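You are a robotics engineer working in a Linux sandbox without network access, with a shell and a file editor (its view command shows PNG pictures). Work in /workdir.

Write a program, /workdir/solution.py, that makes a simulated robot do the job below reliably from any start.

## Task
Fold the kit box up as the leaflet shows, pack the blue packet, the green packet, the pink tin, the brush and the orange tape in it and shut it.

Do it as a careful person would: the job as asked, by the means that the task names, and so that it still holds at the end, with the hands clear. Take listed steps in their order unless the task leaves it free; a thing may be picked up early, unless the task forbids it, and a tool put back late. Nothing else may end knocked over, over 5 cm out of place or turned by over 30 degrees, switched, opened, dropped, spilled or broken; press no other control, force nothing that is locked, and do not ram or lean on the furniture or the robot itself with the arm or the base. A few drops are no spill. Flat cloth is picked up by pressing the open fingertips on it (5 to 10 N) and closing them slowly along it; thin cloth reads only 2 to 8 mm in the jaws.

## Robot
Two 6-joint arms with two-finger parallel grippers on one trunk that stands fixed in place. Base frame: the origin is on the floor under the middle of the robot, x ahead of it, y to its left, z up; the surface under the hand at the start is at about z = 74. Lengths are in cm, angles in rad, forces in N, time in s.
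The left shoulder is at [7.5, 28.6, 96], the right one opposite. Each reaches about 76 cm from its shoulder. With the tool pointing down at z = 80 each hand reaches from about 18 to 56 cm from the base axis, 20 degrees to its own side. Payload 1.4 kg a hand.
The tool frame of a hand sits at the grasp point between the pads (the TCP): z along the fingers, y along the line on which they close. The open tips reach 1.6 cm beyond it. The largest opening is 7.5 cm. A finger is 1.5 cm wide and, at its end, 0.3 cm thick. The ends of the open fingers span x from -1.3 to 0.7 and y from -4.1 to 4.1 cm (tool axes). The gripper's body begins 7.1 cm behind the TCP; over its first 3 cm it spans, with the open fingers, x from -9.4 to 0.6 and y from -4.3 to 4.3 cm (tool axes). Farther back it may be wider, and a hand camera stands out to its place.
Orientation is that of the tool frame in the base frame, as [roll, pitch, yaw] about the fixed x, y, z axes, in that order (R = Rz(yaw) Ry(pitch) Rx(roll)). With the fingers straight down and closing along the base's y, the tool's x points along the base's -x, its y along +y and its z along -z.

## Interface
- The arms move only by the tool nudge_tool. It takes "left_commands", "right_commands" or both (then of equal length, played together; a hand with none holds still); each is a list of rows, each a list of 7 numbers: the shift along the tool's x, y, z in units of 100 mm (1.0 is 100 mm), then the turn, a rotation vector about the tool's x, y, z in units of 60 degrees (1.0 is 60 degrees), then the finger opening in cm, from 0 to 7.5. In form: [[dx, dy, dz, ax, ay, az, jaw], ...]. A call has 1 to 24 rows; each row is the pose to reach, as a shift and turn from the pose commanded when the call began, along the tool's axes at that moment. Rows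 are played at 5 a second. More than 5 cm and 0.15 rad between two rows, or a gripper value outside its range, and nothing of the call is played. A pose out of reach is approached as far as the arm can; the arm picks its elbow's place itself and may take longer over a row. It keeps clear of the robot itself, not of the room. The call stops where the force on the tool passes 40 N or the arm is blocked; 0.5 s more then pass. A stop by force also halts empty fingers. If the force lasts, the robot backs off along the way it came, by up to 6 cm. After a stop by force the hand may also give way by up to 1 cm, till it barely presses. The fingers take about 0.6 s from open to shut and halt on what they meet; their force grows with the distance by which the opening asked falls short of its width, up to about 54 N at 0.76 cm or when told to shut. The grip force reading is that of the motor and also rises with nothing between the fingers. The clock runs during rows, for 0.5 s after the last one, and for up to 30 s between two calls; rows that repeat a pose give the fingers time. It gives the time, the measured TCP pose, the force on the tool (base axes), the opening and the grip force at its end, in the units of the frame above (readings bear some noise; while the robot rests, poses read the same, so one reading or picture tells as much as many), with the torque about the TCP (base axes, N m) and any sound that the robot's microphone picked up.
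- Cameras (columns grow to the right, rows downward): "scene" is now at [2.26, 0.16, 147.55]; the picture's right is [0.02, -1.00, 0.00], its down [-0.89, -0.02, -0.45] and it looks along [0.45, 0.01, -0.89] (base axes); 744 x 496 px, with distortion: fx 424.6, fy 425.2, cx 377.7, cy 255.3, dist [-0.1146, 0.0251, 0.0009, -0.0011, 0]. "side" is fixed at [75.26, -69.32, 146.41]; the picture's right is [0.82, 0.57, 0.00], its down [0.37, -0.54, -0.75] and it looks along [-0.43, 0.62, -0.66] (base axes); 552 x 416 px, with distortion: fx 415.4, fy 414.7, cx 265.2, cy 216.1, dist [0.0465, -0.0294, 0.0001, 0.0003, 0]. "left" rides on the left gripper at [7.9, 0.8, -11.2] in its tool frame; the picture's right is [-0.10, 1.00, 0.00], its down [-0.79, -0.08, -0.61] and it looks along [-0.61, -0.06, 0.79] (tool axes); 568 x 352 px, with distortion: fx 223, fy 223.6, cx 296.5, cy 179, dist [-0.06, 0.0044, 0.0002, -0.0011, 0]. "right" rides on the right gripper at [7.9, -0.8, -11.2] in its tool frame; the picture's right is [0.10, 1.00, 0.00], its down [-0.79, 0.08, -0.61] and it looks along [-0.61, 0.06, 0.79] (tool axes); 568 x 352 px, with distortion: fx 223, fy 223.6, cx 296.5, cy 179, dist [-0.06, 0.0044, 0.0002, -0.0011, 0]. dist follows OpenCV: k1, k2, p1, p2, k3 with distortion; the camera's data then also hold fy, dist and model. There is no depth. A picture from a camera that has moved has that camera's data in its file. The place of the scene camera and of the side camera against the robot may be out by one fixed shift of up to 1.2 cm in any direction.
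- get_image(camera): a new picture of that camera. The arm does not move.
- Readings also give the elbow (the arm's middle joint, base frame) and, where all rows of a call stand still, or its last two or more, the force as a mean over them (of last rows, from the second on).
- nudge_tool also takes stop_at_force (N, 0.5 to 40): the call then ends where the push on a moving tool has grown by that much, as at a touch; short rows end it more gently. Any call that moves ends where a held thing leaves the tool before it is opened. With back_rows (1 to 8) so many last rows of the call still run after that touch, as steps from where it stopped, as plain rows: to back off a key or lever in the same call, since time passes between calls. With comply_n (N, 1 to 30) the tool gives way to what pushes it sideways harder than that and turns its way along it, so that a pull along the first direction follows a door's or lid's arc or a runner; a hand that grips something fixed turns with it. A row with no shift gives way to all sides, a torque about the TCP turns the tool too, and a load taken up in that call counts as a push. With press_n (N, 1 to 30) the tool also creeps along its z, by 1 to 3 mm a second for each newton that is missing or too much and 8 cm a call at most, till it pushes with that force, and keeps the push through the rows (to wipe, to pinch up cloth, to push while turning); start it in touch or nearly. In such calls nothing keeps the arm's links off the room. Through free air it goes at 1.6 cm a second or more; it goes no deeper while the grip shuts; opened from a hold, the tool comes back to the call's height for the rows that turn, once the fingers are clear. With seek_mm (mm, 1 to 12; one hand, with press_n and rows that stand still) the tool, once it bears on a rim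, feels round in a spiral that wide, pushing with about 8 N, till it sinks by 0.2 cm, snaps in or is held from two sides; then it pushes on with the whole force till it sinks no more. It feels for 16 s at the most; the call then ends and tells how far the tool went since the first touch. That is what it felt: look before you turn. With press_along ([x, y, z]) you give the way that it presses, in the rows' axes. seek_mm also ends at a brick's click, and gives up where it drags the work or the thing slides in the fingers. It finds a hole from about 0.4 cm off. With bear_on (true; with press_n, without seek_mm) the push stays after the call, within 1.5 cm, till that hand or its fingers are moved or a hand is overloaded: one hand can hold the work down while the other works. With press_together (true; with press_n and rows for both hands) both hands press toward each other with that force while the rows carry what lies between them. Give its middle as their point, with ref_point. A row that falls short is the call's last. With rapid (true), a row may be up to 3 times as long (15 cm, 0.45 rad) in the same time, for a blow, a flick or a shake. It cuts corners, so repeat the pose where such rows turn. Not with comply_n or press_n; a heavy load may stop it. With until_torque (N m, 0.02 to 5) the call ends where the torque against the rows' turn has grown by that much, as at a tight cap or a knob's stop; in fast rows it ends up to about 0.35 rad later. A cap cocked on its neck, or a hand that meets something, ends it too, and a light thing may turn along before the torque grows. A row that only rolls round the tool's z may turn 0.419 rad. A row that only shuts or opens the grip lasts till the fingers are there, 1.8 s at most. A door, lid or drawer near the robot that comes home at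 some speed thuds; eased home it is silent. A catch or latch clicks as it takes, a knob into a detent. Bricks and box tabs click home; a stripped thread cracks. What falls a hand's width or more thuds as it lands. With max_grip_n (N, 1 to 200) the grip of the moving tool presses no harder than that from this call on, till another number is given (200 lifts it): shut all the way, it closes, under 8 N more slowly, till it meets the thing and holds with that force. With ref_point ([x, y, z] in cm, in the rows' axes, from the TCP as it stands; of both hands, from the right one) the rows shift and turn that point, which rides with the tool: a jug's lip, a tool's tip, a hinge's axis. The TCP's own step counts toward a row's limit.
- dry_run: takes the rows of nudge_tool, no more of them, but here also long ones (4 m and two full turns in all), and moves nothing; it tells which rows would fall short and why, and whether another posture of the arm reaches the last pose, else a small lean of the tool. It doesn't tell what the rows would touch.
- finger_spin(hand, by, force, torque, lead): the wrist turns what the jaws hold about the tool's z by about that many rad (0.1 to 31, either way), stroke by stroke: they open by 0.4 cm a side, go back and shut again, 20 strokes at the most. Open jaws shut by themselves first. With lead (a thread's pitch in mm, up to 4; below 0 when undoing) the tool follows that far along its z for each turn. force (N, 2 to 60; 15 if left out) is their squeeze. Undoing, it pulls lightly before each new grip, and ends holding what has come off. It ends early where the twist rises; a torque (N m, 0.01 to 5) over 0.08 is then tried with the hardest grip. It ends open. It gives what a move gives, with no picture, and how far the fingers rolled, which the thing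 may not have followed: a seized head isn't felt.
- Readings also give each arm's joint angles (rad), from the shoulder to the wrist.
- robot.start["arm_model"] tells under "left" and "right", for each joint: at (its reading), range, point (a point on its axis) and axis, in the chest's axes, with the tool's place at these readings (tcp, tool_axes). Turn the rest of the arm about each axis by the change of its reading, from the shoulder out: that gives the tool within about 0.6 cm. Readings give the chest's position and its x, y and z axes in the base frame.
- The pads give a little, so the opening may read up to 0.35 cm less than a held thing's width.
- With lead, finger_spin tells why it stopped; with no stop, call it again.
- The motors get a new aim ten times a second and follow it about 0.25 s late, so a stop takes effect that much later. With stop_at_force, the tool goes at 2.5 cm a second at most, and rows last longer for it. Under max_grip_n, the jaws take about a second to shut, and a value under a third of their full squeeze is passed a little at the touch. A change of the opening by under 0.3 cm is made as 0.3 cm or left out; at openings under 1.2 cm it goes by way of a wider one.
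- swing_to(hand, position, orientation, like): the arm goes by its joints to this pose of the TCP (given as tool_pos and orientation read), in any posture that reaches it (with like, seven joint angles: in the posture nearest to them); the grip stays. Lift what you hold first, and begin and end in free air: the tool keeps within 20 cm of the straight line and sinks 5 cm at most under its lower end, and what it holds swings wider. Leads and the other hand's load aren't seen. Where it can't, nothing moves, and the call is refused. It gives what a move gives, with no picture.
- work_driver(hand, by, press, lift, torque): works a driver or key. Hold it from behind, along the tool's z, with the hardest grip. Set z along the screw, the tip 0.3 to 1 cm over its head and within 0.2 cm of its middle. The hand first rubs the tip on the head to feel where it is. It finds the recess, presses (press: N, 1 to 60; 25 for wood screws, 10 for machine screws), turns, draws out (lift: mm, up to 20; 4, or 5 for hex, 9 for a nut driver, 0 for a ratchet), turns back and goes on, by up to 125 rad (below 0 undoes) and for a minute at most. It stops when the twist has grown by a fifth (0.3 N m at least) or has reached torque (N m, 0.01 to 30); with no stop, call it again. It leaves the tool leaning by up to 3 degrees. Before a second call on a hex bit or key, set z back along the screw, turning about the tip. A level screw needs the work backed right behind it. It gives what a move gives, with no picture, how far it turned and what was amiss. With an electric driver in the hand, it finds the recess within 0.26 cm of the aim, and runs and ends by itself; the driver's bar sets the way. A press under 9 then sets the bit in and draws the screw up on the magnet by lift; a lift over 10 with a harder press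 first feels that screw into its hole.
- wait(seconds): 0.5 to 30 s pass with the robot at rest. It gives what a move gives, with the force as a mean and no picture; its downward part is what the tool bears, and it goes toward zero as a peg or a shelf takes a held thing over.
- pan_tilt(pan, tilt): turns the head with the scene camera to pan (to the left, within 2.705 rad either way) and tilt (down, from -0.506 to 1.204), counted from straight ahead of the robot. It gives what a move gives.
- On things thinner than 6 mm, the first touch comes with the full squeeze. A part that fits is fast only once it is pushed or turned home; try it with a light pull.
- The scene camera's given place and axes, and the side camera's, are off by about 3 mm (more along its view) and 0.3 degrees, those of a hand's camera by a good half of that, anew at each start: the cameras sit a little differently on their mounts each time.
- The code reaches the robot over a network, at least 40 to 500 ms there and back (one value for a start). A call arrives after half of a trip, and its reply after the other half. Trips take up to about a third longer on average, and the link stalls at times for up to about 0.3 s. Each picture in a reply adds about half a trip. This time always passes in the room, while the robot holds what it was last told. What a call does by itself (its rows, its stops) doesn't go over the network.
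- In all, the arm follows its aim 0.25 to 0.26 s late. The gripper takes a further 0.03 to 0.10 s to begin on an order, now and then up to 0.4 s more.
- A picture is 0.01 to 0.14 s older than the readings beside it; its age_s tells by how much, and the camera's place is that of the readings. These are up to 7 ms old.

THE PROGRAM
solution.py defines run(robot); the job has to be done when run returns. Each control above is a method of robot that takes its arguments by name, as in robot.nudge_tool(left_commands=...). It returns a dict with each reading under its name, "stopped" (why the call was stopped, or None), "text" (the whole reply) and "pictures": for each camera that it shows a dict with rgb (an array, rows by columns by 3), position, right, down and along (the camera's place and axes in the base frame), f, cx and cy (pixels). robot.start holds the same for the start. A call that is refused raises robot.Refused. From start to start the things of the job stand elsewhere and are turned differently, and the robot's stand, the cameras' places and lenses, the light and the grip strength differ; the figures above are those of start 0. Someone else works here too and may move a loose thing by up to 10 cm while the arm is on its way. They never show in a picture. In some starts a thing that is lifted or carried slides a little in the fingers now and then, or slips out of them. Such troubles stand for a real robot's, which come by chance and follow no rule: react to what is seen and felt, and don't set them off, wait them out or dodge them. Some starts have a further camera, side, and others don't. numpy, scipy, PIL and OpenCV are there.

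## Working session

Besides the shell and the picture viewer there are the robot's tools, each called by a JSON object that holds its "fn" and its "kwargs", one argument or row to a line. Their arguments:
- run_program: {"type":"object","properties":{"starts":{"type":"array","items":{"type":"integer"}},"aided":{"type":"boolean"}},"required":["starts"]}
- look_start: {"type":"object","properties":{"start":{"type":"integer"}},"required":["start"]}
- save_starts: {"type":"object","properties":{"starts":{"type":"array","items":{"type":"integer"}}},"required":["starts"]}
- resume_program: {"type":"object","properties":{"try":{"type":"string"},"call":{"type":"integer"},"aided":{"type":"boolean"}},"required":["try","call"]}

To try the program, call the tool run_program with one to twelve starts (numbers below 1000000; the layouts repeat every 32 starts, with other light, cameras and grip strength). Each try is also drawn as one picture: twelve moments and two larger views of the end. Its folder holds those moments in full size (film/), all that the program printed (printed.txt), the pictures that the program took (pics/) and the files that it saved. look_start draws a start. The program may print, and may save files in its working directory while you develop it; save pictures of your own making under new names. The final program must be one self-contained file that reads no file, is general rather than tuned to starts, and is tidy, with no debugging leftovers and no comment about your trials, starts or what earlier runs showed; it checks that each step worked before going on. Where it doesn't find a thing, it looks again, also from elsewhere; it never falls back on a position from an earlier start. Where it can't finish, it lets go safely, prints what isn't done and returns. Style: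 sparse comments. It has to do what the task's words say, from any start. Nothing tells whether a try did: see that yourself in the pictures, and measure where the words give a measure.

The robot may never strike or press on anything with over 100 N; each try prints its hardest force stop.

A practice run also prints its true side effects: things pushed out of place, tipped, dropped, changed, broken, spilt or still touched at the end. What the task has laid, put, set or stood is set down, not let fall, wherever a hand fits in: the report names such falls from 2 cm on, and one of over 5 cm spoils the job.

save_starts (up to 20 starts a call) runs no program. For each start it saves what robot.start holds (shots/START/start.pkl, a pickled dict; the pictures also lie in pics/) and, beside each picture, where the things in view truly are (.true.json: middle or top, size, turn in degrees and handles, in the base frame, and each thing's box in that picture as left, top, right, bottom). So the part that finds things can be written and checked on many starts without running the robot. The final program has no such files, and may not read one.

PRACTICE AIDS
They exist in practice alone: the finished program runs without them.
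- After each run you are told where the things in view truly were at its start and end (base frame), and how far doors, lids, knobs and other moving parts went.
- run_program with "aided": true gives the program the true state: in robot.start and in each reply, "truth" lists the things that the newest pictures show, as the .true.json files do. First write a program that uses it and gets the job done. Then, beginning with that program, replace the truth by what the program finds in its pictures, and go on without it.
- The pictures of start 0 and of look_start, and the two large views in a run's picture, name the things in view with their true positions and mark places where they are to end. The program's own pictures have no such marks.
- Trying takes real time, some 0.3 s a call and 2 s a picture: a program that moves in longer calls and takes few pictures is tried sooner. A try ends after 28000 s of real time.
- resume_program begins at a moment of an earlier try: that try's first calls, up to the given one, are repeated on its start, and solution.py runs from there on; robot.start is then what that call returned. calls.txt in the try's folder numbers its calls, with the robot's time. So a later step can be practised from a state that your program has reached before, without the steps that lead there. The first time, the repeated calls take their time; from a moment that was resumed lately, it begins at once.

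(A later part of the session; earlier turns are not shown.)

```bash
cd /workdir; cat src/g_strokes.py
```

```text
# ---------------------------------------------------------------- strokes, in the box frame

CREASE = 35.                                             # N cm that a long crease resists with
SPAN = {'side': 7., 'wing': 3.5, 'flap': 5., 'inne': 2.4}


def free_edge(box, name):
    """The middle of a panel's free edge, and the panel's slope against the table in degrees."""
    panel, (R, t) = PANELS[name], panel_frames(box.angle)[name]
    out = R @ panel.out
    return R @ (panel.crease + panel.length * panel.out) + t, wrap(np.arctan2(out[2], out @ panel.out) / DEG - 130, 360) + 130


def heading(slope):
    return along(np.cos(slope * DEG), EY) + along(np.sin(slope * DEG), EZ)


def rolled(panel, roll, rock, flip):
    """The tool with its pads along a crease: rolled about it from upright, and rocked in the pads' plane."""
    return spin(panel.axis, roll * DEG) @ spin(panel.out, rock * DEG) @ frame(-EZ, along(flip, panel.axis))


def stations(name, coarse):
    span = SPAN[name[:4]]
    return np.linspace(-span, span, 3 if coarse else 5), (1, -1), np.arange(-36, 37, 12 if coarse else 6)


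def pinch_stroke(box, name, coarse=False):
    """One fingertip presses down and slides into the crease, so the other clamps the edge and takes it up as the hand rolls."""
    panel, (edge, slope) = PANELS[name], free_edge(box, name)
    t, flip, rock, top = grid(*stations(name, coarse), [32] if coarse else (26, 32, 37, 42))
    span = (panel.length + .7 * (name == 'inner')) * np.cos(slope * DEG)
    crease = vec(*edge[:2], CARD) - span * panel.out + along(t, panel.axis)

    def at(roll, jaw, behind, press=0., moment=0., pull=0., lift=0.):
        R, press, wide = rolled(panel, roll, rock, flip), along(press + 0 * t, EZ), max(jaw, span + .3)
        corner = turned(R, along(.65 * np.clip(-8 * R[:, 2, 0], -1, 1), EX) + along(flip * (wide / 2 + .1), EY))
        return key(crease - behind * panel.out - corner + lift * EZ, R, jaw, -press - along(pull, panel.out), moment * panel.axis - cross(corner, press + along(np.minimum(pull, 0), panel.out)))

    jaw, snug = min(7.5, span + (1.8 if name == 'inner' else 1.5)), span + .45
    keys = [at(-3, jaw, jaw - span - .7, lift=lift) for lift in (6, 1, 0)]
    keys += [at(-3, jaw, jaw - span - .7, 12, -1.3 * jaw), at(-3, snug, .3, 12, -1.3 * span), at(-3, snug, .3, 28, -3 * span, 3)]
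    ask, half = span - (1.3 if slope < 7 or name == 'inner' else 2.2), 7 + top / 2
    for roll, press, moment, pull in ((2, 28, 10, 4), (7, 28, 25, 3), (14, 27, 40, 0),
                                      (half, 30 - .2 * half, 40, -.18 * half), (top, 30 - .2 * top, 45, -.18 * top)):
        keys.append(at(roll, ask, .3, press, moment, pull))
    return Stroke(keys, abs(t) / 100 + abs(rock) / 25 + (42 - top) / 14, top=top)


def capture_keys(box, name, t, flip, rock, lean):
    """Waypoints that bring a raised panel between the pads; and how deep it then lies."""
    panel, (edge, slope) = PANELS[name], free_edge(box, name)
    R, tilt = rolled(panel, -lean, rock, flip), spin(panel.axis, -lean * DEG)
    corner = .65 * abs(np.sin(rock * DEG))
    low = float(edge[2] < 2.4)
    depth = np.minimum(3., (edge[2] - .9 * (1 - low) - .3 * np.sin(lean * DEG)) / np.cos(lean * DEG) - corner)
    skew_angle = np.clip(90 - lean - slope, -20, 65)
    jaw = np.minimum(7.5, (depth + corner) * np.tan(abs(skew_angle) * DEG) + 2.4)
    outer = edge + along(t, panel.axis) - along(depth, tilt @ EZ)

    def at(opening, gap, back=0., up=0., down=0.):
        return key(outer + gap * panel.out - along(opening / 2, tilt @ panel.out) + along(back, tilt @ EZ) + up * EZ, R, opening, -down * EZ)

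    keys = [at(jaw, 1.1, depth + 2.5), at(jaw, 1.1, .8 * low, .7 * low), at(jaw, 1.1, down=3 * low)]
    return keys + [at(jaw, -.2, up=.35 * low), at(jaw - 1.8, -.2, up=.15 * low)], depth, skew_angle


def capture_cost(depth, skew_angle, rock):
    return np.exp((skew_angle - 46) / 6) + np.exp((1.1 - depth) * 2.5) + abs(rock) / 60


def roll_stroke(box, name, coarse=False):
    """Take a panel by its faces and roll it far over, so that it springs back to about upright."""
    panel, slope = PANELS[name], free_edge(box, name)[1]
    leans = np.minimum(coarse[:1] if coarse else (0, 8, 16, 24, 32, 40), max(0., 88 - slope))
    t, flip, rock, lean, top = grid(*stations(name, coarse), leans, (28,) if name == 'flap' else coarse[1:] if coarse else (30, 40, 48, 55, 61))
    keys, depth, skew_angle = capture_keys(box, name, t, flip, rock, lean)

    def at(roll, lift, load=1., jaw=0., back=0.):
        out = spin(panel.axis, roll * DEG) @ EZ
        offset = along(panel.length - depth + back, out) + lift * EZ
        force = -3 * load * EZ
        return key(panel.crease + along(t, panel.axis) + offset, rolled(panel, roll, rock, flip), jaw, force,
                   load * CREASE * panel.axis - cross(offset, force))

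    keys += [at(-lean, .6, .8), at(top / 3 - lean / 2, .6), at(top * .7, .4), at(top, 0), at(top / 2, .2, .5),
             at(0 * top, .2, 0), at(0 * top, .2, 0, 3.), at(0 * top, 0, 0, 3., depth + 1.5)]
    risk = capture_cost(depth, skew_angle, rock)
    return Stroke(keys, risk + (top.max() - top) / 4, risk=risk, top=top + 90)


def flatten_stroke(box, name, coarse=False):
    """The back of the shut fingers bears on an upright panel's edge and lays it flat onto its parent."""
    panel, start = PANELS[name], box.angle[name]
    t, flip, rock = grid(*stations(name, coarse))

    def at(angle, down, inward, gap=0., lift=0.):
        Q = rotv(panel.axis * angle * DEG)
        if angle < 110:
            tip = Q @ (panel.length * panel.out - CARD / 2 * EZ) + .6 * panel.out - .9 * EZ
        else:
            tip = Q @ ((panel.length - .9) * panel.out - CARD / 2 * EZ) + .3 * panel.out
        tip = panel.crease + tip + along(t, panel.axis) + along(lift + .5 * abs(np.sin(rock * DEG)), EZ) + gap * panel.out
        return key(tip, rolled(panel, 0, rock, flip), 0., -down * EZ - inward * panel.out)

    most = 20 if 'side' in name else 13
    keys = [at(start, 0, 0, 1, 5), at(start, 0, 0, 1), at(start, 0, 0), at(95, .3, 1.2), at(115, 1.2, 2.5), at(135, 4, 3.5),
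            at(147, .65 * most, 4), at(160, most, 3), at(175, most, 2), at(150, 5, 1.5), at(115, 1, 1), at(88, 0, 0), at(88, 0, 0, .5, 5)]
    return Stroke(keys[::2] if coarse else keys, cost=abs(t) / 100 + abs(rock) / 30)


def folding_strokes(box, name):
    """Coarse versions of what it takes to stand a panel up."""
    def at(angle):
        later = Box(box.pose)
        later.angle = {**box.angle, name: max(angle, box.angle[name])}
        return later
    first = [pinch_stroke(box, name, True), roll_stroke(at(24), name, (20, 30))] if box.angle[name] < 45 else []
    return first + [roll_stroke(at(50), name, (16, 36))]


def ear_stroke(box, name, coarse=False):
    """Take an ear of an upright side from above and turn it in."""
    panel, start = PANELS[name], box.angle[name]
    outward = np.sign(panel.crease[0]) * EX
    reach, flip, rock, end = grid((3.9, 4.5), (1, -1), (-14, -7, 0, 7, 14), [162 if start > -10 else 100] if coarse else (65, 100, 130, 150, 162, 170))

    def at(angle, side=88., jaw=0., lift=0.):
        R, t = panel_frames({**box.angle, panel.parent: side})[panel.parent]
        Q = R @ spin(panel.axis, (angle + 0 * reach) * DEG)
        tip = R @ panel.crease + t + turned(Q, along(reach, panel.out)) + (lift + .5) * EZ
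        return key(tip, Q @ spin(EZ, rock * DEG) @ frame(-outward, along(flip, panel.out)), jaw)

    side = (box.angle[panel.parent] + 88) / 2
    keys = [at(start, side, 4., 5.), at(start, side, 4.)] + [at(start + (end - start) * k / 4) for k in range(5)]
    rest = np.maximum(sprung(end), start)
    keys += [at((end + rest) / 2), at(rest, 94), at(rest, 92, 2.5), at(rest, 92, 2.5, 5.)]
    return Stroke(keys, abs(rock) / 30 + (170 - end) / 8 + 4.5 - reach, panel.out[1], top=end)


def hold_stroke(box, press, near):
    """Press the shut fingers on a panel that lies flat."""
    frames = panel_frames(box.angle)
    spots = [(u, v, CARD) for name, vs in (('front', [-12]), ('base', [-5, 0, 3, 5.5]), ('back', [11.7]), ('lid', [17, 22]))
             for v in vs for u in (-5, 0, 5) if frames[name][0][2, 2] > .995]
    spots, R = np.array(spots), leanings(30, 15, 12)
    i, j = (a.astype(int) for a in grid(range(len(spots)), range(len(R))))
    tip, R = spots[i], R[j]
    keys = [key(tip + 7 * EZ, R), key(tip + EZ, R), key(tip, R, 0, -press * EZ)]
    return Stroke(keys, cost=norm(tip - near) / 10 + 4 * (1 + R[:, 2, 2]) + (abs(tip[:, 1]) > 9) * press / 8)


def wall_point(front, slope, reach):
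    """A point on the inner wall's outer face, given the front wall's and the inner wall's slopes."""
    hinge = PANELS['front'].crease + 5.05 * heading(180 - front) + .7 * heading(180 - (front + slope) / 2)
    return hinge + reach * heading(180 - slope) - CARD / 2 * heading(90 - slope)


def raise_stroke(box, coarse=False):
    """Roll the inner wall up, pushing it toward the box so that the crease beyond it bends; then stand the front wall up."""
    panel, lying = PANELS['front'], box.angle['front']
    leans = np.minimum((38,) if coarse else (30, 38, 45), 95 - free_edge(box, 'inner')[1])
    t, flip, rock, lean = grid(*stations('inner', coarse), leans)
    keys, depth, skew_angle = capture_keys(box, 'inner', t, flip, rock, lean)

    def at(front, slope, force=0 * EZ, moment=0., jaw=0., reach=5.62 - depth):
        offset = along(reach, heading(180 - slope))
        tip = panel.crease + 5.05 * heading(180 - front) + offset + along(t, panel.axis)
        return key(tip, rolled(panel, slope - 90 + 0 * t, rock, flip), jaw, force, moment * CREASE * panel.axis - cross(offset, force))

    push = vec(0, 8.5, -2.5)
    keys += [at(lying, 90 - lean), at(0, 90 - lean, push, .5)] + [at(0, slope, push, .8) for slope in (90 - lean / 2, 90, 107, 124)]
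    keys += [at(30, 124, EY, .8), at(62, 126, 3.5 * EY, .4), at(92, 134, vec(0, 7, -2))]
    keys += [at(55, 105), at(55, 105, jaw=3.), at(55, 105, jaw=3., reach=7.5)]
    risk = capture_cost(depth, skew_angle, rock)
    return Stroke(keys, risk, -1, risk=risk)


def tuck_stroke():
    """One fingertip tips the inner wall over the ears, the other stands the front wall up; only then the first rolls it down, and both squeeze."""
    panel = PANELS['inner']
    flip, rock = grid((1, -1), (0, 7, 14))
    aside, rock = along(3 * flip, panel.axis), -rock * flip

    def at(front, slope, lean, slack, inward=0., down=0., gap=0., lift=0.):
        tip, closing, force = wall_point(front, slope, 4.1), heading(lean), vec(0, inward, -down)
        jaw = min(7.5, (tip[1] + 9.3 + 3.7 * np.cos(front * DEG)) / closing[1] + slack)
        middle = tip - gap * heading(90 - slope) - (jaw / 2 + .15 * (slope < 200)) * closing + lift * EZ
        return key(middle + aside, rolled(panel, -lean, rock, flip), jaw, force, cross(tip - middle, force))

    keys = [at(45, 99, 45, 9, gap=gap, lift=lift) for gap, lift in ((2.5, 5), (2.5, 0), (0, 0))]
    keys += [at(*row) for row in ((56, 120, 45, 9, 1), (64, 138, 45, 2.4, 1.5), (70, 148, 46, .2, 2, .5), (80, 153, 45, 0, 3.5, .5), (89, 157, 39, 0, 5, .5),
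                                  (89, 180, 30, .3, 2, 5), (89, 212, 22, 1.3, 0, 11), (89, 235, 14, 1, 0, 10), (90, 252, 5, .2, 1, 4))]
    foot, upright, heeled = vec(0, -8.8, 1.4) + aside, rolled(panel, 0 * flip, rock, flip), rolled(panel, 0 * flip, -25 * flip, flip)
    keys += [key(foot, upright), key(foot + .6 * EZ, heeled), key(foot + 7 * EZ, upright, 2.7)]
    return Stroke(keys, abs(rock) / 20, -1)


def handle_keys(box, name, coarse=False):
    """Alternatives for taking an upright wall from above."""
    panel = PANELS[name]
    t, flip, rock = grid(np.linspace(-5, 5, 3), (1, -1), np.arange(-30, 31, 15))
    slope = 90. if name == 'front' else (box.angle[name] + 88) / 2
    out = spin(panel.axis, slope * DEG) @ panel.out
    return panel.crease + along(t, panel.axis) + 2.8 * out - (name == 'front') * .35 * panel.out, rolled(panel, slope - 90, rock, flip), rock


def lid_point(back, slope, reach, inward=0., across=0.):
    """A point so far along the lid from its hinge and so far from its middle plane."""
    return (PANELS['back'].crease + 5.05 * heading(back) + along(reach, heading(slope)) + along(inward, heading(slope + 90))
            + along(across, EX))


def lid_end(box):
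    return lid_point(box.angle['back'], box.angle['back'] + box.angle['lid'], 17.35)


def scoop(lean, turn=0.):
    """The tool leans back from the lid, with the fingers' straight edge toward it."""
    return spin(EX, -lean * DEG) @ spin(EZ, turn * DEG) @ frame(-EZ, -EY)


def lift_stroke(box):
    """Take a wing lightly, so that it can turn between the pads, and lift the lid with it."""
    side, reach, first, last, top = grid((1, -1), (7.5, 9.5), (-15, 0), (0, 10, 20, 30), (66, 76, 86))
    back, slope = box.angle['back'], box.angle['back'] + box.angle['lid']
    tilt = side * (np.where(side > 0, box.angle['wing+'], box.angle['wing-']) - 90)

    def at(share, load=0., jaw=0., away=0.):
        angle = slope + (top - slope) * share
        R = spin(EX, (first + (last - first) * share) * DEG) @ frame(-EZ, EY)
        tip = lid_point(back + .9 * (angle - slope), angle, reach, 2.2, 9.7 * side - 2.2 * np.sin(tilt * DEG))
        return key(tip - away * R[:, :, 2], R, jaw, load * (lid_point(0, angle, .8, 1) - lid_point(0, angle, 0)))

    keys = [at(0, 0, 3., 5), at(0, 0, 3.), at(0)] + [at(k, 2 + 1.5 * k) for k in (.2, .4, .6, .8, 1)]
    keys += [at(.7, 1), at(.4), at(.4, 0, 3.), at(.4, 0, 3., 6)]
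    return Stroke(keys, (86 - top) / 8 + np.exp((top - last - 62) / 4) + abs(first) / 30, 1, top=top)


def push_stroke(box):
    """The shut fingers reach under the lid's end and push it over, till it is two thirds shut."""
    t, first_lean, last_turn, last_lean = grid((-5, 0, 5), (25, 32, 40), (-80, -55, -30, 0, 30, 55, 80), (15, 25, 35))
    first = vec(box.angle['back'], box.angle['lid'])
    upright = vec(118, 0) + max(29, first[1]) * vec(-1, 1)
    depth = np.clip((lid_end(box)[2] - 1.8) / np.cos(first_lean * DEG), 1.5, 3.5)

    def at(back, lid, push=0., down=0., gap=0., lift=0.):
        slope = back + lid
        share = np.clip((slope - 45) / 100, 0, 1)
        lean = first_lean + (last_lean - first_lean) * share
        deep = depth + (5.5 - depth) * min(1., 1.5 * share) + max(0., slope - 118) / 10
        R = scoop(lean, last_turn * share)
        under = lid_point(back, slope, 17.35, -.15, t) + along(deep, R[:, :, 2])
        corner = np.where((slope < 90 - lean)[:, None], under, lid_point(back, slope, 17.35 - deep, -.15, t))
        tip = corner - along(.65 * np.clip(4 * R[:, :, 0] @ heading(slope + 90), -1, 1), R[:, :, 0])
        inward = -heading(slope) * np.clip((115 - slope) / 30, 0, 3) * (push > 0)
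        return key(tip + gap * EY + lift * EZ, R, 0., push * heading(slope + 90) + inward - down * EZ)

    keys = [at(*first, gap=5, lift=6), at(*first, gap=5), at(*first, .1)]
    keys += [at(*(first + (upright - first) * k), 1.5 + k) for k in (.2, .4, .6, .8, 1)] + [at(*upright, 2.4)]
    keys += [at(89, 46, 2.5, .5), at(89, 58, 2.5, 1), at(89, 58, gap=5, lift=4)]
    return Stroke(keys, abs(t) / 20 + abs(last_turn) / 120 + (40 - first_lean) / 15 + (35 - last_lean) / 60, 1)


def clasp_stroke(box):
    """In step with the push: hold the front wall, then lean out of the flap's way, still backing the wall, and leave."""
    t, flip, rock = grid((-5, 0, 5), (1, -1), np.arange(-20, 21, 10))
    R = rolled(PANELS['front'], 0 * t, rock, flip)
    tip = vec(0, -8.8, 2.8) + along(t, EX)
    keys = [key(tip + 6 * EZ, R, 3.), key(tip, R, 3.), key(tip, R)] + [key(tip, R, 0, -12 * EZ, -50 * EX)] * 5
    lean = spin(EX, 30 * DEG)
    tip, R = vec(0, -9.1, 3.3) + along(t, EX) + 1.05 * lean @ EY, lean @ R
    keys += [key(tip, R, 2.1)] * 2 + [key(tip + 4 * lean @ EZ - EY, R, 2.1), key(tip + 5 * EZ - 7 * EY, R, 2.1)]
    return Stroke(keys, abs(t) / 15 + abs(rock) / 20, -1)


def cap_stroke(start, flap):
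    """The open fingers straddle the lid's end: one bends the flap in behind the front wall, the other presses the lid home."""
    t, flip, rock, jaw = grid((-5, 0, 5), (1, -1), np.arange(-24, 25, 8), (4.4, 5.))
    rest, reach, taken = min(flap, 90.), 3.15, max(64., start + 2)

    def astride(touch, end, lean, force, lift):
        middle = touch + along(end * jaw / 2, heading(lean)) + along(.65 * abs(np.sin(rock * DEG)) + lift, EZ)
        return key(middle + along(t, EX), rolled(PANELS['front'], -lean, rock, flip), jaw, force, cross(touch - middle, force))

    def bending(lid, flap, down=2., lift=0.):
        slope, normal = 88 + lid, heading(178 + lid + flap)
        lean = np.arcsin(reach * np.sin(flap * DEG) / jaw) / DEG + slope - 180
        touch = lid_point(88, slope, 17.35) + reach * heading(slope + flap) - CARD / 2 * normal
        return astride(touch, 1, lean, (flap - rest) * .45 / reach * normal - down * EZ, lift)

    def pressing(lid, lean, down, lift=0.):
        return astride(lid_point(88, 88 + lid, 14, -CARD / 2), -1, lean + 0 * t, -down * EZ, lift)

    keys = [bending(start, rest, 0, 5), bending(start, rest, 0, 2), bending(taken, rest)]
    keys += [bending(taken + (70 - taken) * k, rest + (108 - rest) * k, 1.) for k in (1 / 3, 2 / 3, 1)] + [bending(76, 106), bending(81, 101)]
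    keys += [pressing(86, 12, 6), pressing(92, -5, 16), pressing(92, -5, 0), pressing(92, -5, 0, 7)]
    return Stroke(keys, abs(t) / 15 + abs(rock) / 20, -1)


def prop_stroke():
    """The shut fingers stand on the table against the back wall."""
    t, flip, rock, lean = grid((-4, 0, 4), (1, -1), np.arange(-24, 25, 8), (12, 19))
    R = rolled(PANELS['front'], lean, rock, flip)
    tip = along(t, EX) + 9.7 * EY + along(.65 * abs(np.sin(rock * DEG)), EZ)
    keys = [key(tip + vec(0, 4, 9), R), key(tip + vec(0, 2.5, 1), R), key(tip + .7 * EZ, R), key(tip, R, 0, -18 * EZ)]
    return Stroke(keys + [key(tip, R), key(tip + vec(0, 3, 8), R)], abs(t) / 15 + abs(rock) / 20, 1)
```

```bash
cd /workdir; cat src/h_fold.py
```

```text
# ---------------------------------------------------------------- folding

SIDES, WINGS, EARS = ['side+', 'side-'], ['wing+', 'wing-'], ['back ear+', 'back ear-', 'front ear+', 'front ear-']


class Folder(Eyes):
    """Folds the blank up into an open box."""

    def plan(self, stroke, skip=(), others=None, hands=HANDS, paired=False):
        return self.choose(stroke.moved(*placement(self.box.pose)), self.obstacles(skip), others, hands, paired and others is not None)

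    def approach(self, make, skip=(), plan=None, others=None, hands=HANDS):
        """Go to a stroke's first waypoint and look from there; gives its waypoints as the box then lies."""
        for attempt in range(3):
            plan = plan or self.plan(make(), skip, others, hands)
            if plan.margin < -.6:
                raise Cramped('no posture for the stroke')
            self.begin(plan)
            before = self.box.rims(), self.box.pose.copy()
            self.look(plan.hand)
            if norm(self.box.world(self.box.rims()) - self.box.world(*before)).max() < 1.5:
                return plan, self.again(plan, make())
            plan = None
        raise Trouble('the box keeps moving')

    def again(self, plan, stroke):
        return stroke.moved(*placement(self.box.pose)).keys(plan.index)

    def ease(self, strokes, poses):
        """For each pose of the box: the margin that the best alternative of the hardest stroke has."""
        R, t = spin(EZ, poses[:, 2])[:, None, None], np.c_[poses[:, :2], np.full(len(poses), TABLE)][:, None, None]
        worst = np.full(len(poses), 9.)
        for s in strokes:
            tip, tool, force, best = turned(R, s.tip) + t, R @ s.R, turned(R, s.force), np.full(len(poses), -9.)
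            jaw = np.broadcast_to(s.jaw, tip.shape[:-1])
            for side in {1, -1} - {-np.sign(s.end[0] * np.cos(self.box.pose[2]))}:
                q, spare, forearm = posture(side, tip, tool)
                *aim, twist = strained(tip, tool, force)
                margin = np.minimum.reduce([spare - 1, posture(side, *aim)[1] - 1, (.24 - twist) * 40]).min(2)
                margin = np.minimum(margin, np.minimum(2 * floor_gap(tip, tool, jaw).min(2) + 1, (1.3 - abs(np.diff(q, axis=2)).max((2, 3))) * 6))
                margin = np.minimum(margin, self.room.footing(tip, tool, jaw, force))
                k = margin > -3
                balls = covering(tip[k], tool[k], jaw[k], forearm[k])
                margin[k] = np.minimum(margin[k], np.minimum(2 * plate_gap(balls) - .8, self.room.gap(balls)).min(1, initial=9))
                best = np.maximum(best, margin.max(1))
            worst = np.minimum(worst, best)
        return worst

    def contents(self):
        return [name for name, pose in self.room.items.items() if (abs(self.box.local(pose * vec(1, 1, 0))[:2]) < (10, 9)).all()]

    def handles(self):
        return [n for n in ('side+', 'side-', 'front') if self.box.angle[n] > 55 and (n != 'front' or self.clicked)]

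    def suit(self, *strokes):
        """Slide the box to where the strokes can be played, unless they can where it is."""
        for attempt in range(3):
            cramped, self.cramped = self.cramped, False
            here = -9. if cramped else self.ease(strokes, self.box.pose[None])[0]
            if here > .6 - .3 * attempt:
                return
            steps = np.array(grid(np.arange(-12, 13, 2), np.arange(-9, 10, 3), np.arange(-24, 25, 8) * DEG if self.handles() else [0])).T
            poses, rims, contents = self.box.pose + steps, self.box.rims(), self.contents()
            poise, room = np.array([(self.room.poise(points, pose, contents), self.room.fit(points, contents))
                                    for pose in poses for points in [self.box.world(rims, pose)]]).T
            way = norm(steps * vec(1, 1, 20))
            allowed = (poise >= 0) & (room >= min(0., room[way.argmin()])) | (way == 0)
            keep, room = np.argsort(way + 1e3 * ~allowed)[:min(260, allowed.sum())], np.minimum(room, poise + 1)
            ease = self.ease(strokes, poses[keep])
            astray = np.hypot(poses[keep, 1] + 2 * np.cos(poses[keep, 2]), 20 * wrap(poses[keep, 2], np.pi))
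            cost = np.exp(1.5 - ease) + way[keep] / 16 + astray / 20 + .5 * np.exp(-room[keep])
            i = (cost * np.where(way[keep] < 3, 1 + 99 * cramped, 1 + cramped * self.random.random(len(keep)))).argmin()
            if ease[i] < here + .3:
                return
            self.release()
            self.slide(poses[keep[i]])

    def slide(self, goal):
        start, (R1, t1) = self.box.pose.copy(), placement(goal)

        def stroke():
            R0, t0 = placement(self.box.pose)
            if self.handles():
                tip, R, rock = (np.concatenate(a) for a in zip(*[handle_keys(self.box, n) for n in self.handles()]))
                jaw, shut, cost, press, drag = 4., 0., abs(rock) / 30, 0 * EZ, 0 * EZ
            else:
                tools = leanings(20, 20, 8)
                u, v, j = grid((-4, 0, 4), (2, 7), range(len(tools)))
                tip, R = np.c_[u, v, 0 * u + CARD], tools[j.astype(int)]
                jaw = shut = 6.
                cost, press = 30 * abs(R[:, 2, 1]) + abs(u) / 4 + abs(v - 7) / 5, -6 * EZ
                drag = 3.3 * R0.T @ unit(t1 - t0 + 1e-6)
            end, Q = (tip @ R1.T + t1 - t0) @ R0, R0.T @ R1 @ R
            return Stroke([key(tip + 6 * EZ, R, jaw), key(tip, R, jaw), key(tip, R, shut, press + drag), key(end, Q, shut, press + drag),
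                           key(end, Q, shut, press), key(end, Q, jaw), key(end + 6 * EZ, Q, jaw)], cost)

        plan, keys = self.approach(stroke, skip=['side+', 'side-', 'front ear+', 'front ear-'] + family('front') if self.handles() else NAMES)
        self.move(plan.arm, keys[:2])
        if self.handles() and self.grip(plan.arm, 0, 14, hold=4) < .08:
            raise Trouble('missed the wall')
        self.move(plan.arm, keys[2:3], step=1.5)
        bias = self.settle(plan.arm, keys[3], np.zeros(3), vec(3, 3, 0))
        self.move(plan.arm, [key(keys[4][0] + bias / 3, *keys[4][1:])] + keys[5:], step=1.5)
        old, riding = Box(self.box.pose), {name: self.room.items.pop(name) for name in self.contents()}
        self.box.pose = np.array(goal)
        self.look(plan.hand, 4)
        for name, pose in riding.items():
            self.room.items.setdefault(name, vec(*self.box.world(old.local(pose * vec(1, 1, 0)))[:2], pose[2] + self.box.pose[2] - old.pose[2]))
        self.log('slide', plan, start, goal)

    def pinch(self, name):
        self.release()
        plan, keys = self.approach(lambda: pinch_stroke(self.box, name), family(name))
        arm, out, before = plan.arm, placement(self.box.pose)[0] @ PANELS[name].out, free_edge(self.box, name)[1]
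        self.move(arm, keys[:2])
        self.move(arm, keys[2:6], step=1., max_grip_n=21)
        self.grip(arm, keys[6][2], 21, hold=3)
        held = arm.width, arm.squeeze
        self.move(arm, keys[6:], step=.4)
        end = arm.width, arm.squeeze
        (tip, R), jaw = arm.planned(), min(7.5, arm.width + 2.2)
        self.grip(arm, min(7.5, arm.width + .8), hold=1)
        self.move(arm, [key(tip + .3 * out, R, arm.jaw, -3 * EZ), key(tip + .9 * out + .5 * EZ, R, jaw)])
        self.move(arm, [key(tip + 2.5 * EZ + out, R, 7.5), key(keys[0][0] + EZ, keys[0][1], 7.5)])
        bent = 'top' if name == 'inner' else name
        self.expect(name, self.box.angle[name] + 1, 4)
        self.expect(bent, self.box.angle[bent] + 11, 9)
        self.look(plan.hand)
        self.log('pinch', plan, name, plan.stroke.top, vec(*held, *end))
        if free_edge(self.box, name)[1] < before + 4:
            self.failures.append(plan)

    def capture(self, arm, keys):
        self.move(arm, keys[:2], step=1.5)
        rise = self.touch(arm, *keys[2][:3]) if keys[2][3].any() else 0.
        self.move(arm, [key(tip + rise * EZ, *rest) for tip, *rest in keys[3:5]], step=.5)
        self.log('rise', None, rise, arm.pose()[0] - arm.planned()[0], arm.felt())
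        self.grip(arm, 0)
        self.move(arm, keys[5:6], step=1.)
        if arm.width < .08:
            raise Trouble('the panel is not between the fingers')

    def roll(self, name, plan):
        plan, keys = self.approach(lambda: roll_stroke(self.box, name), family(name), plan)
        self.capture(plan.arm, keys)
        self.move(plan.arm, keys[6:9], step=1.5)
        held = plan.arm.width
        self.move(plan.arm, keys[9:])
        self.expect(name, max(self.box.angle[name], sprung(plan.stroke.top[0])))
        self.look(plan.hand)
        self.log('roll', plan, name, plan.stroke.top, held)

    def flatten(self, name):
        self.suit(flatten_stroke(self.box, name, True))
        plan, keys = self.held(lambda: flatten_stroke(self.box, name), family(name), 16, PANELS[name].crease * EY)
        self.move(plan.arm, keys[:2])
        self.move(plan.arm, keys[2:9], step=1.)
        self.move(plan.arm, keys[9:])
        for each in family(name):
            self.expect(each, *((89, 5) if each == name else (-20, 20)))
        self.look(plan.hand)
        self.log('flatten', plan, name)

    def recover(self):
        for attempt in range(3):
            for arm in sorted(self.arms.values(), key=lambda arm: arm.jaw + arm.width, reverse=True):
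                self.withdraw(arm)
            try:
                return self.review()
            except (Trouble, self.robot.Refused) as trouble:
                print(f'standing back: {trouble}')

    def persist(self, what, done, step, tries, names=()):
        """Repeat a step until it shows as done."""
        self.failures, patience = [], 3
        for attempt in range(tries):
            if done():
                return
            if len(self.failures) >= patience:
                self.cramped, patience = True, patience + 3
            self.cramped |= self.room.poise(self.box.world(self.box.rims()), self.box.pose, self.contents()) < -1.5
            try:
                step()
            except (Trouble, self.robot.Refused) as trouble:
                print(f'{what}: {trouble}')
                self.failures += [self.last] * bool(self.last)
                self.doubt.update(dict.fromkeys(names, 20.))
                self.recover()
                self.cramped = isinstance(trouble, Cramped)
                self.log('review', None)
        if not done():
            raise Trouble(what + ' is not done')

    def fold(self, name, enough=56):
        def step():
            self.suit(*folding_strokes(self.box, name))
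            plan = self.plan(roll_stroke(self.box, name), family(name)) if self.box.angle[name] > 6 else None
            if plan and plan.margin > -.3 and (plan.stroke.risk[0] < 3 or self.box.angle[name] > 30):
                self.roll(name, plan)
            else:
                self.pinch(name)
        self.persist('folding the ' + name, lambda: self.box.angle[name] > enough, step, 20, [name])

    def partners(self, make, skip, hold, around=(), paired=False):
        """The plans for a stroke and for holding the box with the other hand meanwhile."""
        pairs = []
        for hand in HANDS:
            work = self.plan(make(), skip, hands=[hand])
            if work.margin > -.6:
                pairs.append((work, self.plan(hold(), around, work.balls(), [OTHER[hand]], paired)))
                if pairs[-1][1].margin < 1:
                    work = self.plan(make(), skip, pairs[-1][1].balls(), [hand], paired)
                    pairs.append((work, self.plan(hold(), around, work.balls(), [OTHER[hand]], paired)))
        pairs = [p for p in pairs if min(p[0].margin, p[1].margin) > -.6]
        if not pairs:
            raise Cramped('no postures for both hands')
        return min(pairs, key=lambda p: p[0].score + p[1].score)

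    def bring(self, plan, make):
        """Like approach, but the other hand stays where it is."""
        if plan.margin < -.6:
            raise Cramped('no posture for the stroke')
        self.last = plan
        self.travel(plan.arm, plan.keys[0])
        self.look(plan.hand)
        return plan, self.again(plan, make())

    def held(self, make, skip, press, near):
        """Press the box down with one hand and bring the other to the start of a stroke."""
        def hold():
            return hold_stroke(self.box, press, near)
        work, holder = self.partners(make, skip, hold)
        if holder.arm.force[2] > 1 - press or arm_gap(work.balls(), holder.arm.balls()).min() < 3:
            self.release()
            holder, keys = self.approach(hold, (), holder, work.balls(), [holder.hand])
            self.move(holder.arm, keys)
        return self.bring(work, make)

    def release(self):
        for arm in self.arms.values():
            if arm.force[2] < -1 and arm.jaw == 0 and arm.planned()[0][2] < TABLE + 4:
                tip, R = arm.planned()
                if arm.width > .08:
                    self.move(arm, [key(tip, R)])
                    self.grip(arm, 3.)
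                self.move(arm, [key(tip, R, arm.jaw), key(vec(*tip[:2], TABLE + 7.5), R, arm.jaw)])

    def fold_ear(self, name, enough=79):
        def step():
            if self.cramped or self.ease([ear_stroke(self.box, name, True)], self.box.pose[None])[0] < 0:
                self.suit(ear_stroke(self.box, name, True))
            plan, keys = self.held(lambda: ear_stroke(self.box, name), family(PANELS[name].parent), 9, -1.2 * PANELS[name].crease[1] * EY)
            self.move(plan.arm, keys[:2])
            if self.grip(plan.arm, 0) < .08:
                raise Trouble('missed the ear')
            self.move(plan.arm, keys[2:7])
            held = plan.arm.width
            self.move(plan.arm, keys[7:])
            self.expect(name, max(self.box.angle[name], sprung(plan.stroke.top[0])))
            self.look(plan.hand)
            self.log('ear', plan, name, plan.stroke.top, held)
        self.persist('folding the ' + name, lambda: self.box.angle[name] > enough, step, 6, [name])

    def raise_front(self):
        plan, keys = self.held(lambda: raise_stroke(self.box), family('front'), 18, 8 * EY)
        self.capture(plan.arm, keys)
        self.move(plan.arm, keys[6:11], step=1., hold=15)
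        self.move(plan.arm, keys[11:14], step=1.5)
        self.move(plan.arm, keys[14:])
        for name, angle, doubt in (('front', 46, 5), ('top', 43, 4), ('inner', 13, 5)):
            self.expect(name, angle, doubt)
        self.look(plan.hand)
        self.log('raise', plan)

    def tuck(self):
        plan, keys = self.held(tuck_stroke, family('front') + EARS[2:], 16, 8 * EY)
        arm = plan.arm
        self.move(arm, keys[:2])
        self.move(arm, keys[2:8], step=1.5, hold=2, may_slip=3)
        self.move(arm, keys[8:13], step=1., hold=6, may_slip=3, max_grip_n=200)
        self.log('tuck', plan, self.box.local(arm.pose()[0]), arm.width, arm.squeeze)
        self.seat(arm, keys[12][1], *keys[13][:2])
        self.move(arm, [key(*arm.pose(), arm.jaw)])
        self.grip(arm, 2.7 if self.clicked else 7.5)
        self.move(arm, [key(keys[14][0] + (0 if self.clicked else 2) * EZ, keys[14][1], arm.jaw)])
        for name, latched, loose in (('front', 90, 50), ('top', 88, 42), ('inner', 92, 55)):
            self.expect(name, *((latched, 3) if self.clicked else (loose, 15)))
        self.look(plan.hand)
        self.log('tucked', plan, self.clicked)

    def seat(self, arm, upright, foot, heeled):
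        """Rock the squeezed wall till its tabs slide over the floor; then bear on it with the gripper's body and ease the grip."""
        u, heel = placement(self.box.pose)[0][:, 0], heeled @ vec(-8.5, 0, -8.7)
        for press in (23, 26):
            tip = arm.pose()[0]
            for rocking in range(7):
                if arm.width > 1 and not self.clicked:
                    self.move(arm, [key(tip, upright, 0, up * EZ, moment * u) for moment, up in ((110, 3), (-90, -5), (0, 0))], step=.5, may_slip=2)
                    self.log('rock', None, arm.width)
            if self.clicked or not .5 < arm.width < 1.3:
                return
            for force in (12, press, press, press):
                tip = vec(*arm.pose()[0][:2], foot[2])
                self.move(arm, [key(tip, heeled, 0, -force * EZ, .8 * force * cross(EZ, heel))], step=1., hold=2)
                self.log('stroke', None, arm.width, self.box.local(arm.pose()[0]), np.arcsin(arm.pose()[1][2, 0]) / DEG)
                self.grip(arm, 1.6, hold=4)
                self.log('up', None, arm.width)
                if self.clicked:
                    return
                if self.grip(arm, 0, 10, hold=4) > 1.1:
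                    break
            self.move(arm, [key(tip, heeled)], step=1.)
            self.grip(arm, 1.6)
            self.move(arm, [key(tip, upright, 1.6)], step=1.)
            self.grip(arm, 0, hold=4)

    def fold_front(self):
        def step():
            self.suit(tuck_stroke(), *[raise_stroke(self.box, True)] * int(self.box.angle['front'] < 30))
            if self.box.angle['front'] > 30:
                return self.tuck()
            if free_edge(self.box, 'inner')[1] < 10:
                return self.pinch('inner')
            self.raise_front()
        self.persist('rolling the front wall over', lambda: self.clicked, step, 14, family('front'))
        for name in family('front') + SIDES + EARS[2:]:
            self.expect(name, 90., FIXED)
        self.release()

    def crease(self, name):
        """Stand a panel up and press its crease, so that it stays upright."""
        def step():
            self.fold(name)
            self.flatten(name)
            self.pressed.add(name)
        self.persist('creasing the ' + name, lambda: name in self.pressed and self.box.angle[name] > 82, step, 4, family(name))

    def fold_up(self):
        def easiest(names):
            return sorted(names, key=lambda name: -self.ease(folding_strokes(self.box, name), self.box.pose[None])[0])

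        def sides():
            for name in easiest(SIDES):
                self.fold(name)

        def flat():
            for name in SIDES:
                self.crease(name)

        def ears():
            def step():
                self.suit(pinch_stroke(self.box, 'inner', True))
                self.pinch('inner')
            self.persist('lifting the inner wall', lambda: free_edge(self.box, 'inner')[1] > 12, step, 9)
            self.suit(*[ear_stroke(self.box, name, True) for name in EARS])
            for name in EARS:
                self.fold_ear(name)

        def flaps():
            for name in easiest(WINGS):
                self.fold(name)
            self.fold('flap', 48)

        def wings():
            for name in WINGS:
                self.crease(name)
            self.release()

        return [('sides', sides), ('flat', flat), ('ears', ears), ('front', self.fold_front), ('flaps', flaps), ('wings', wings)]
```

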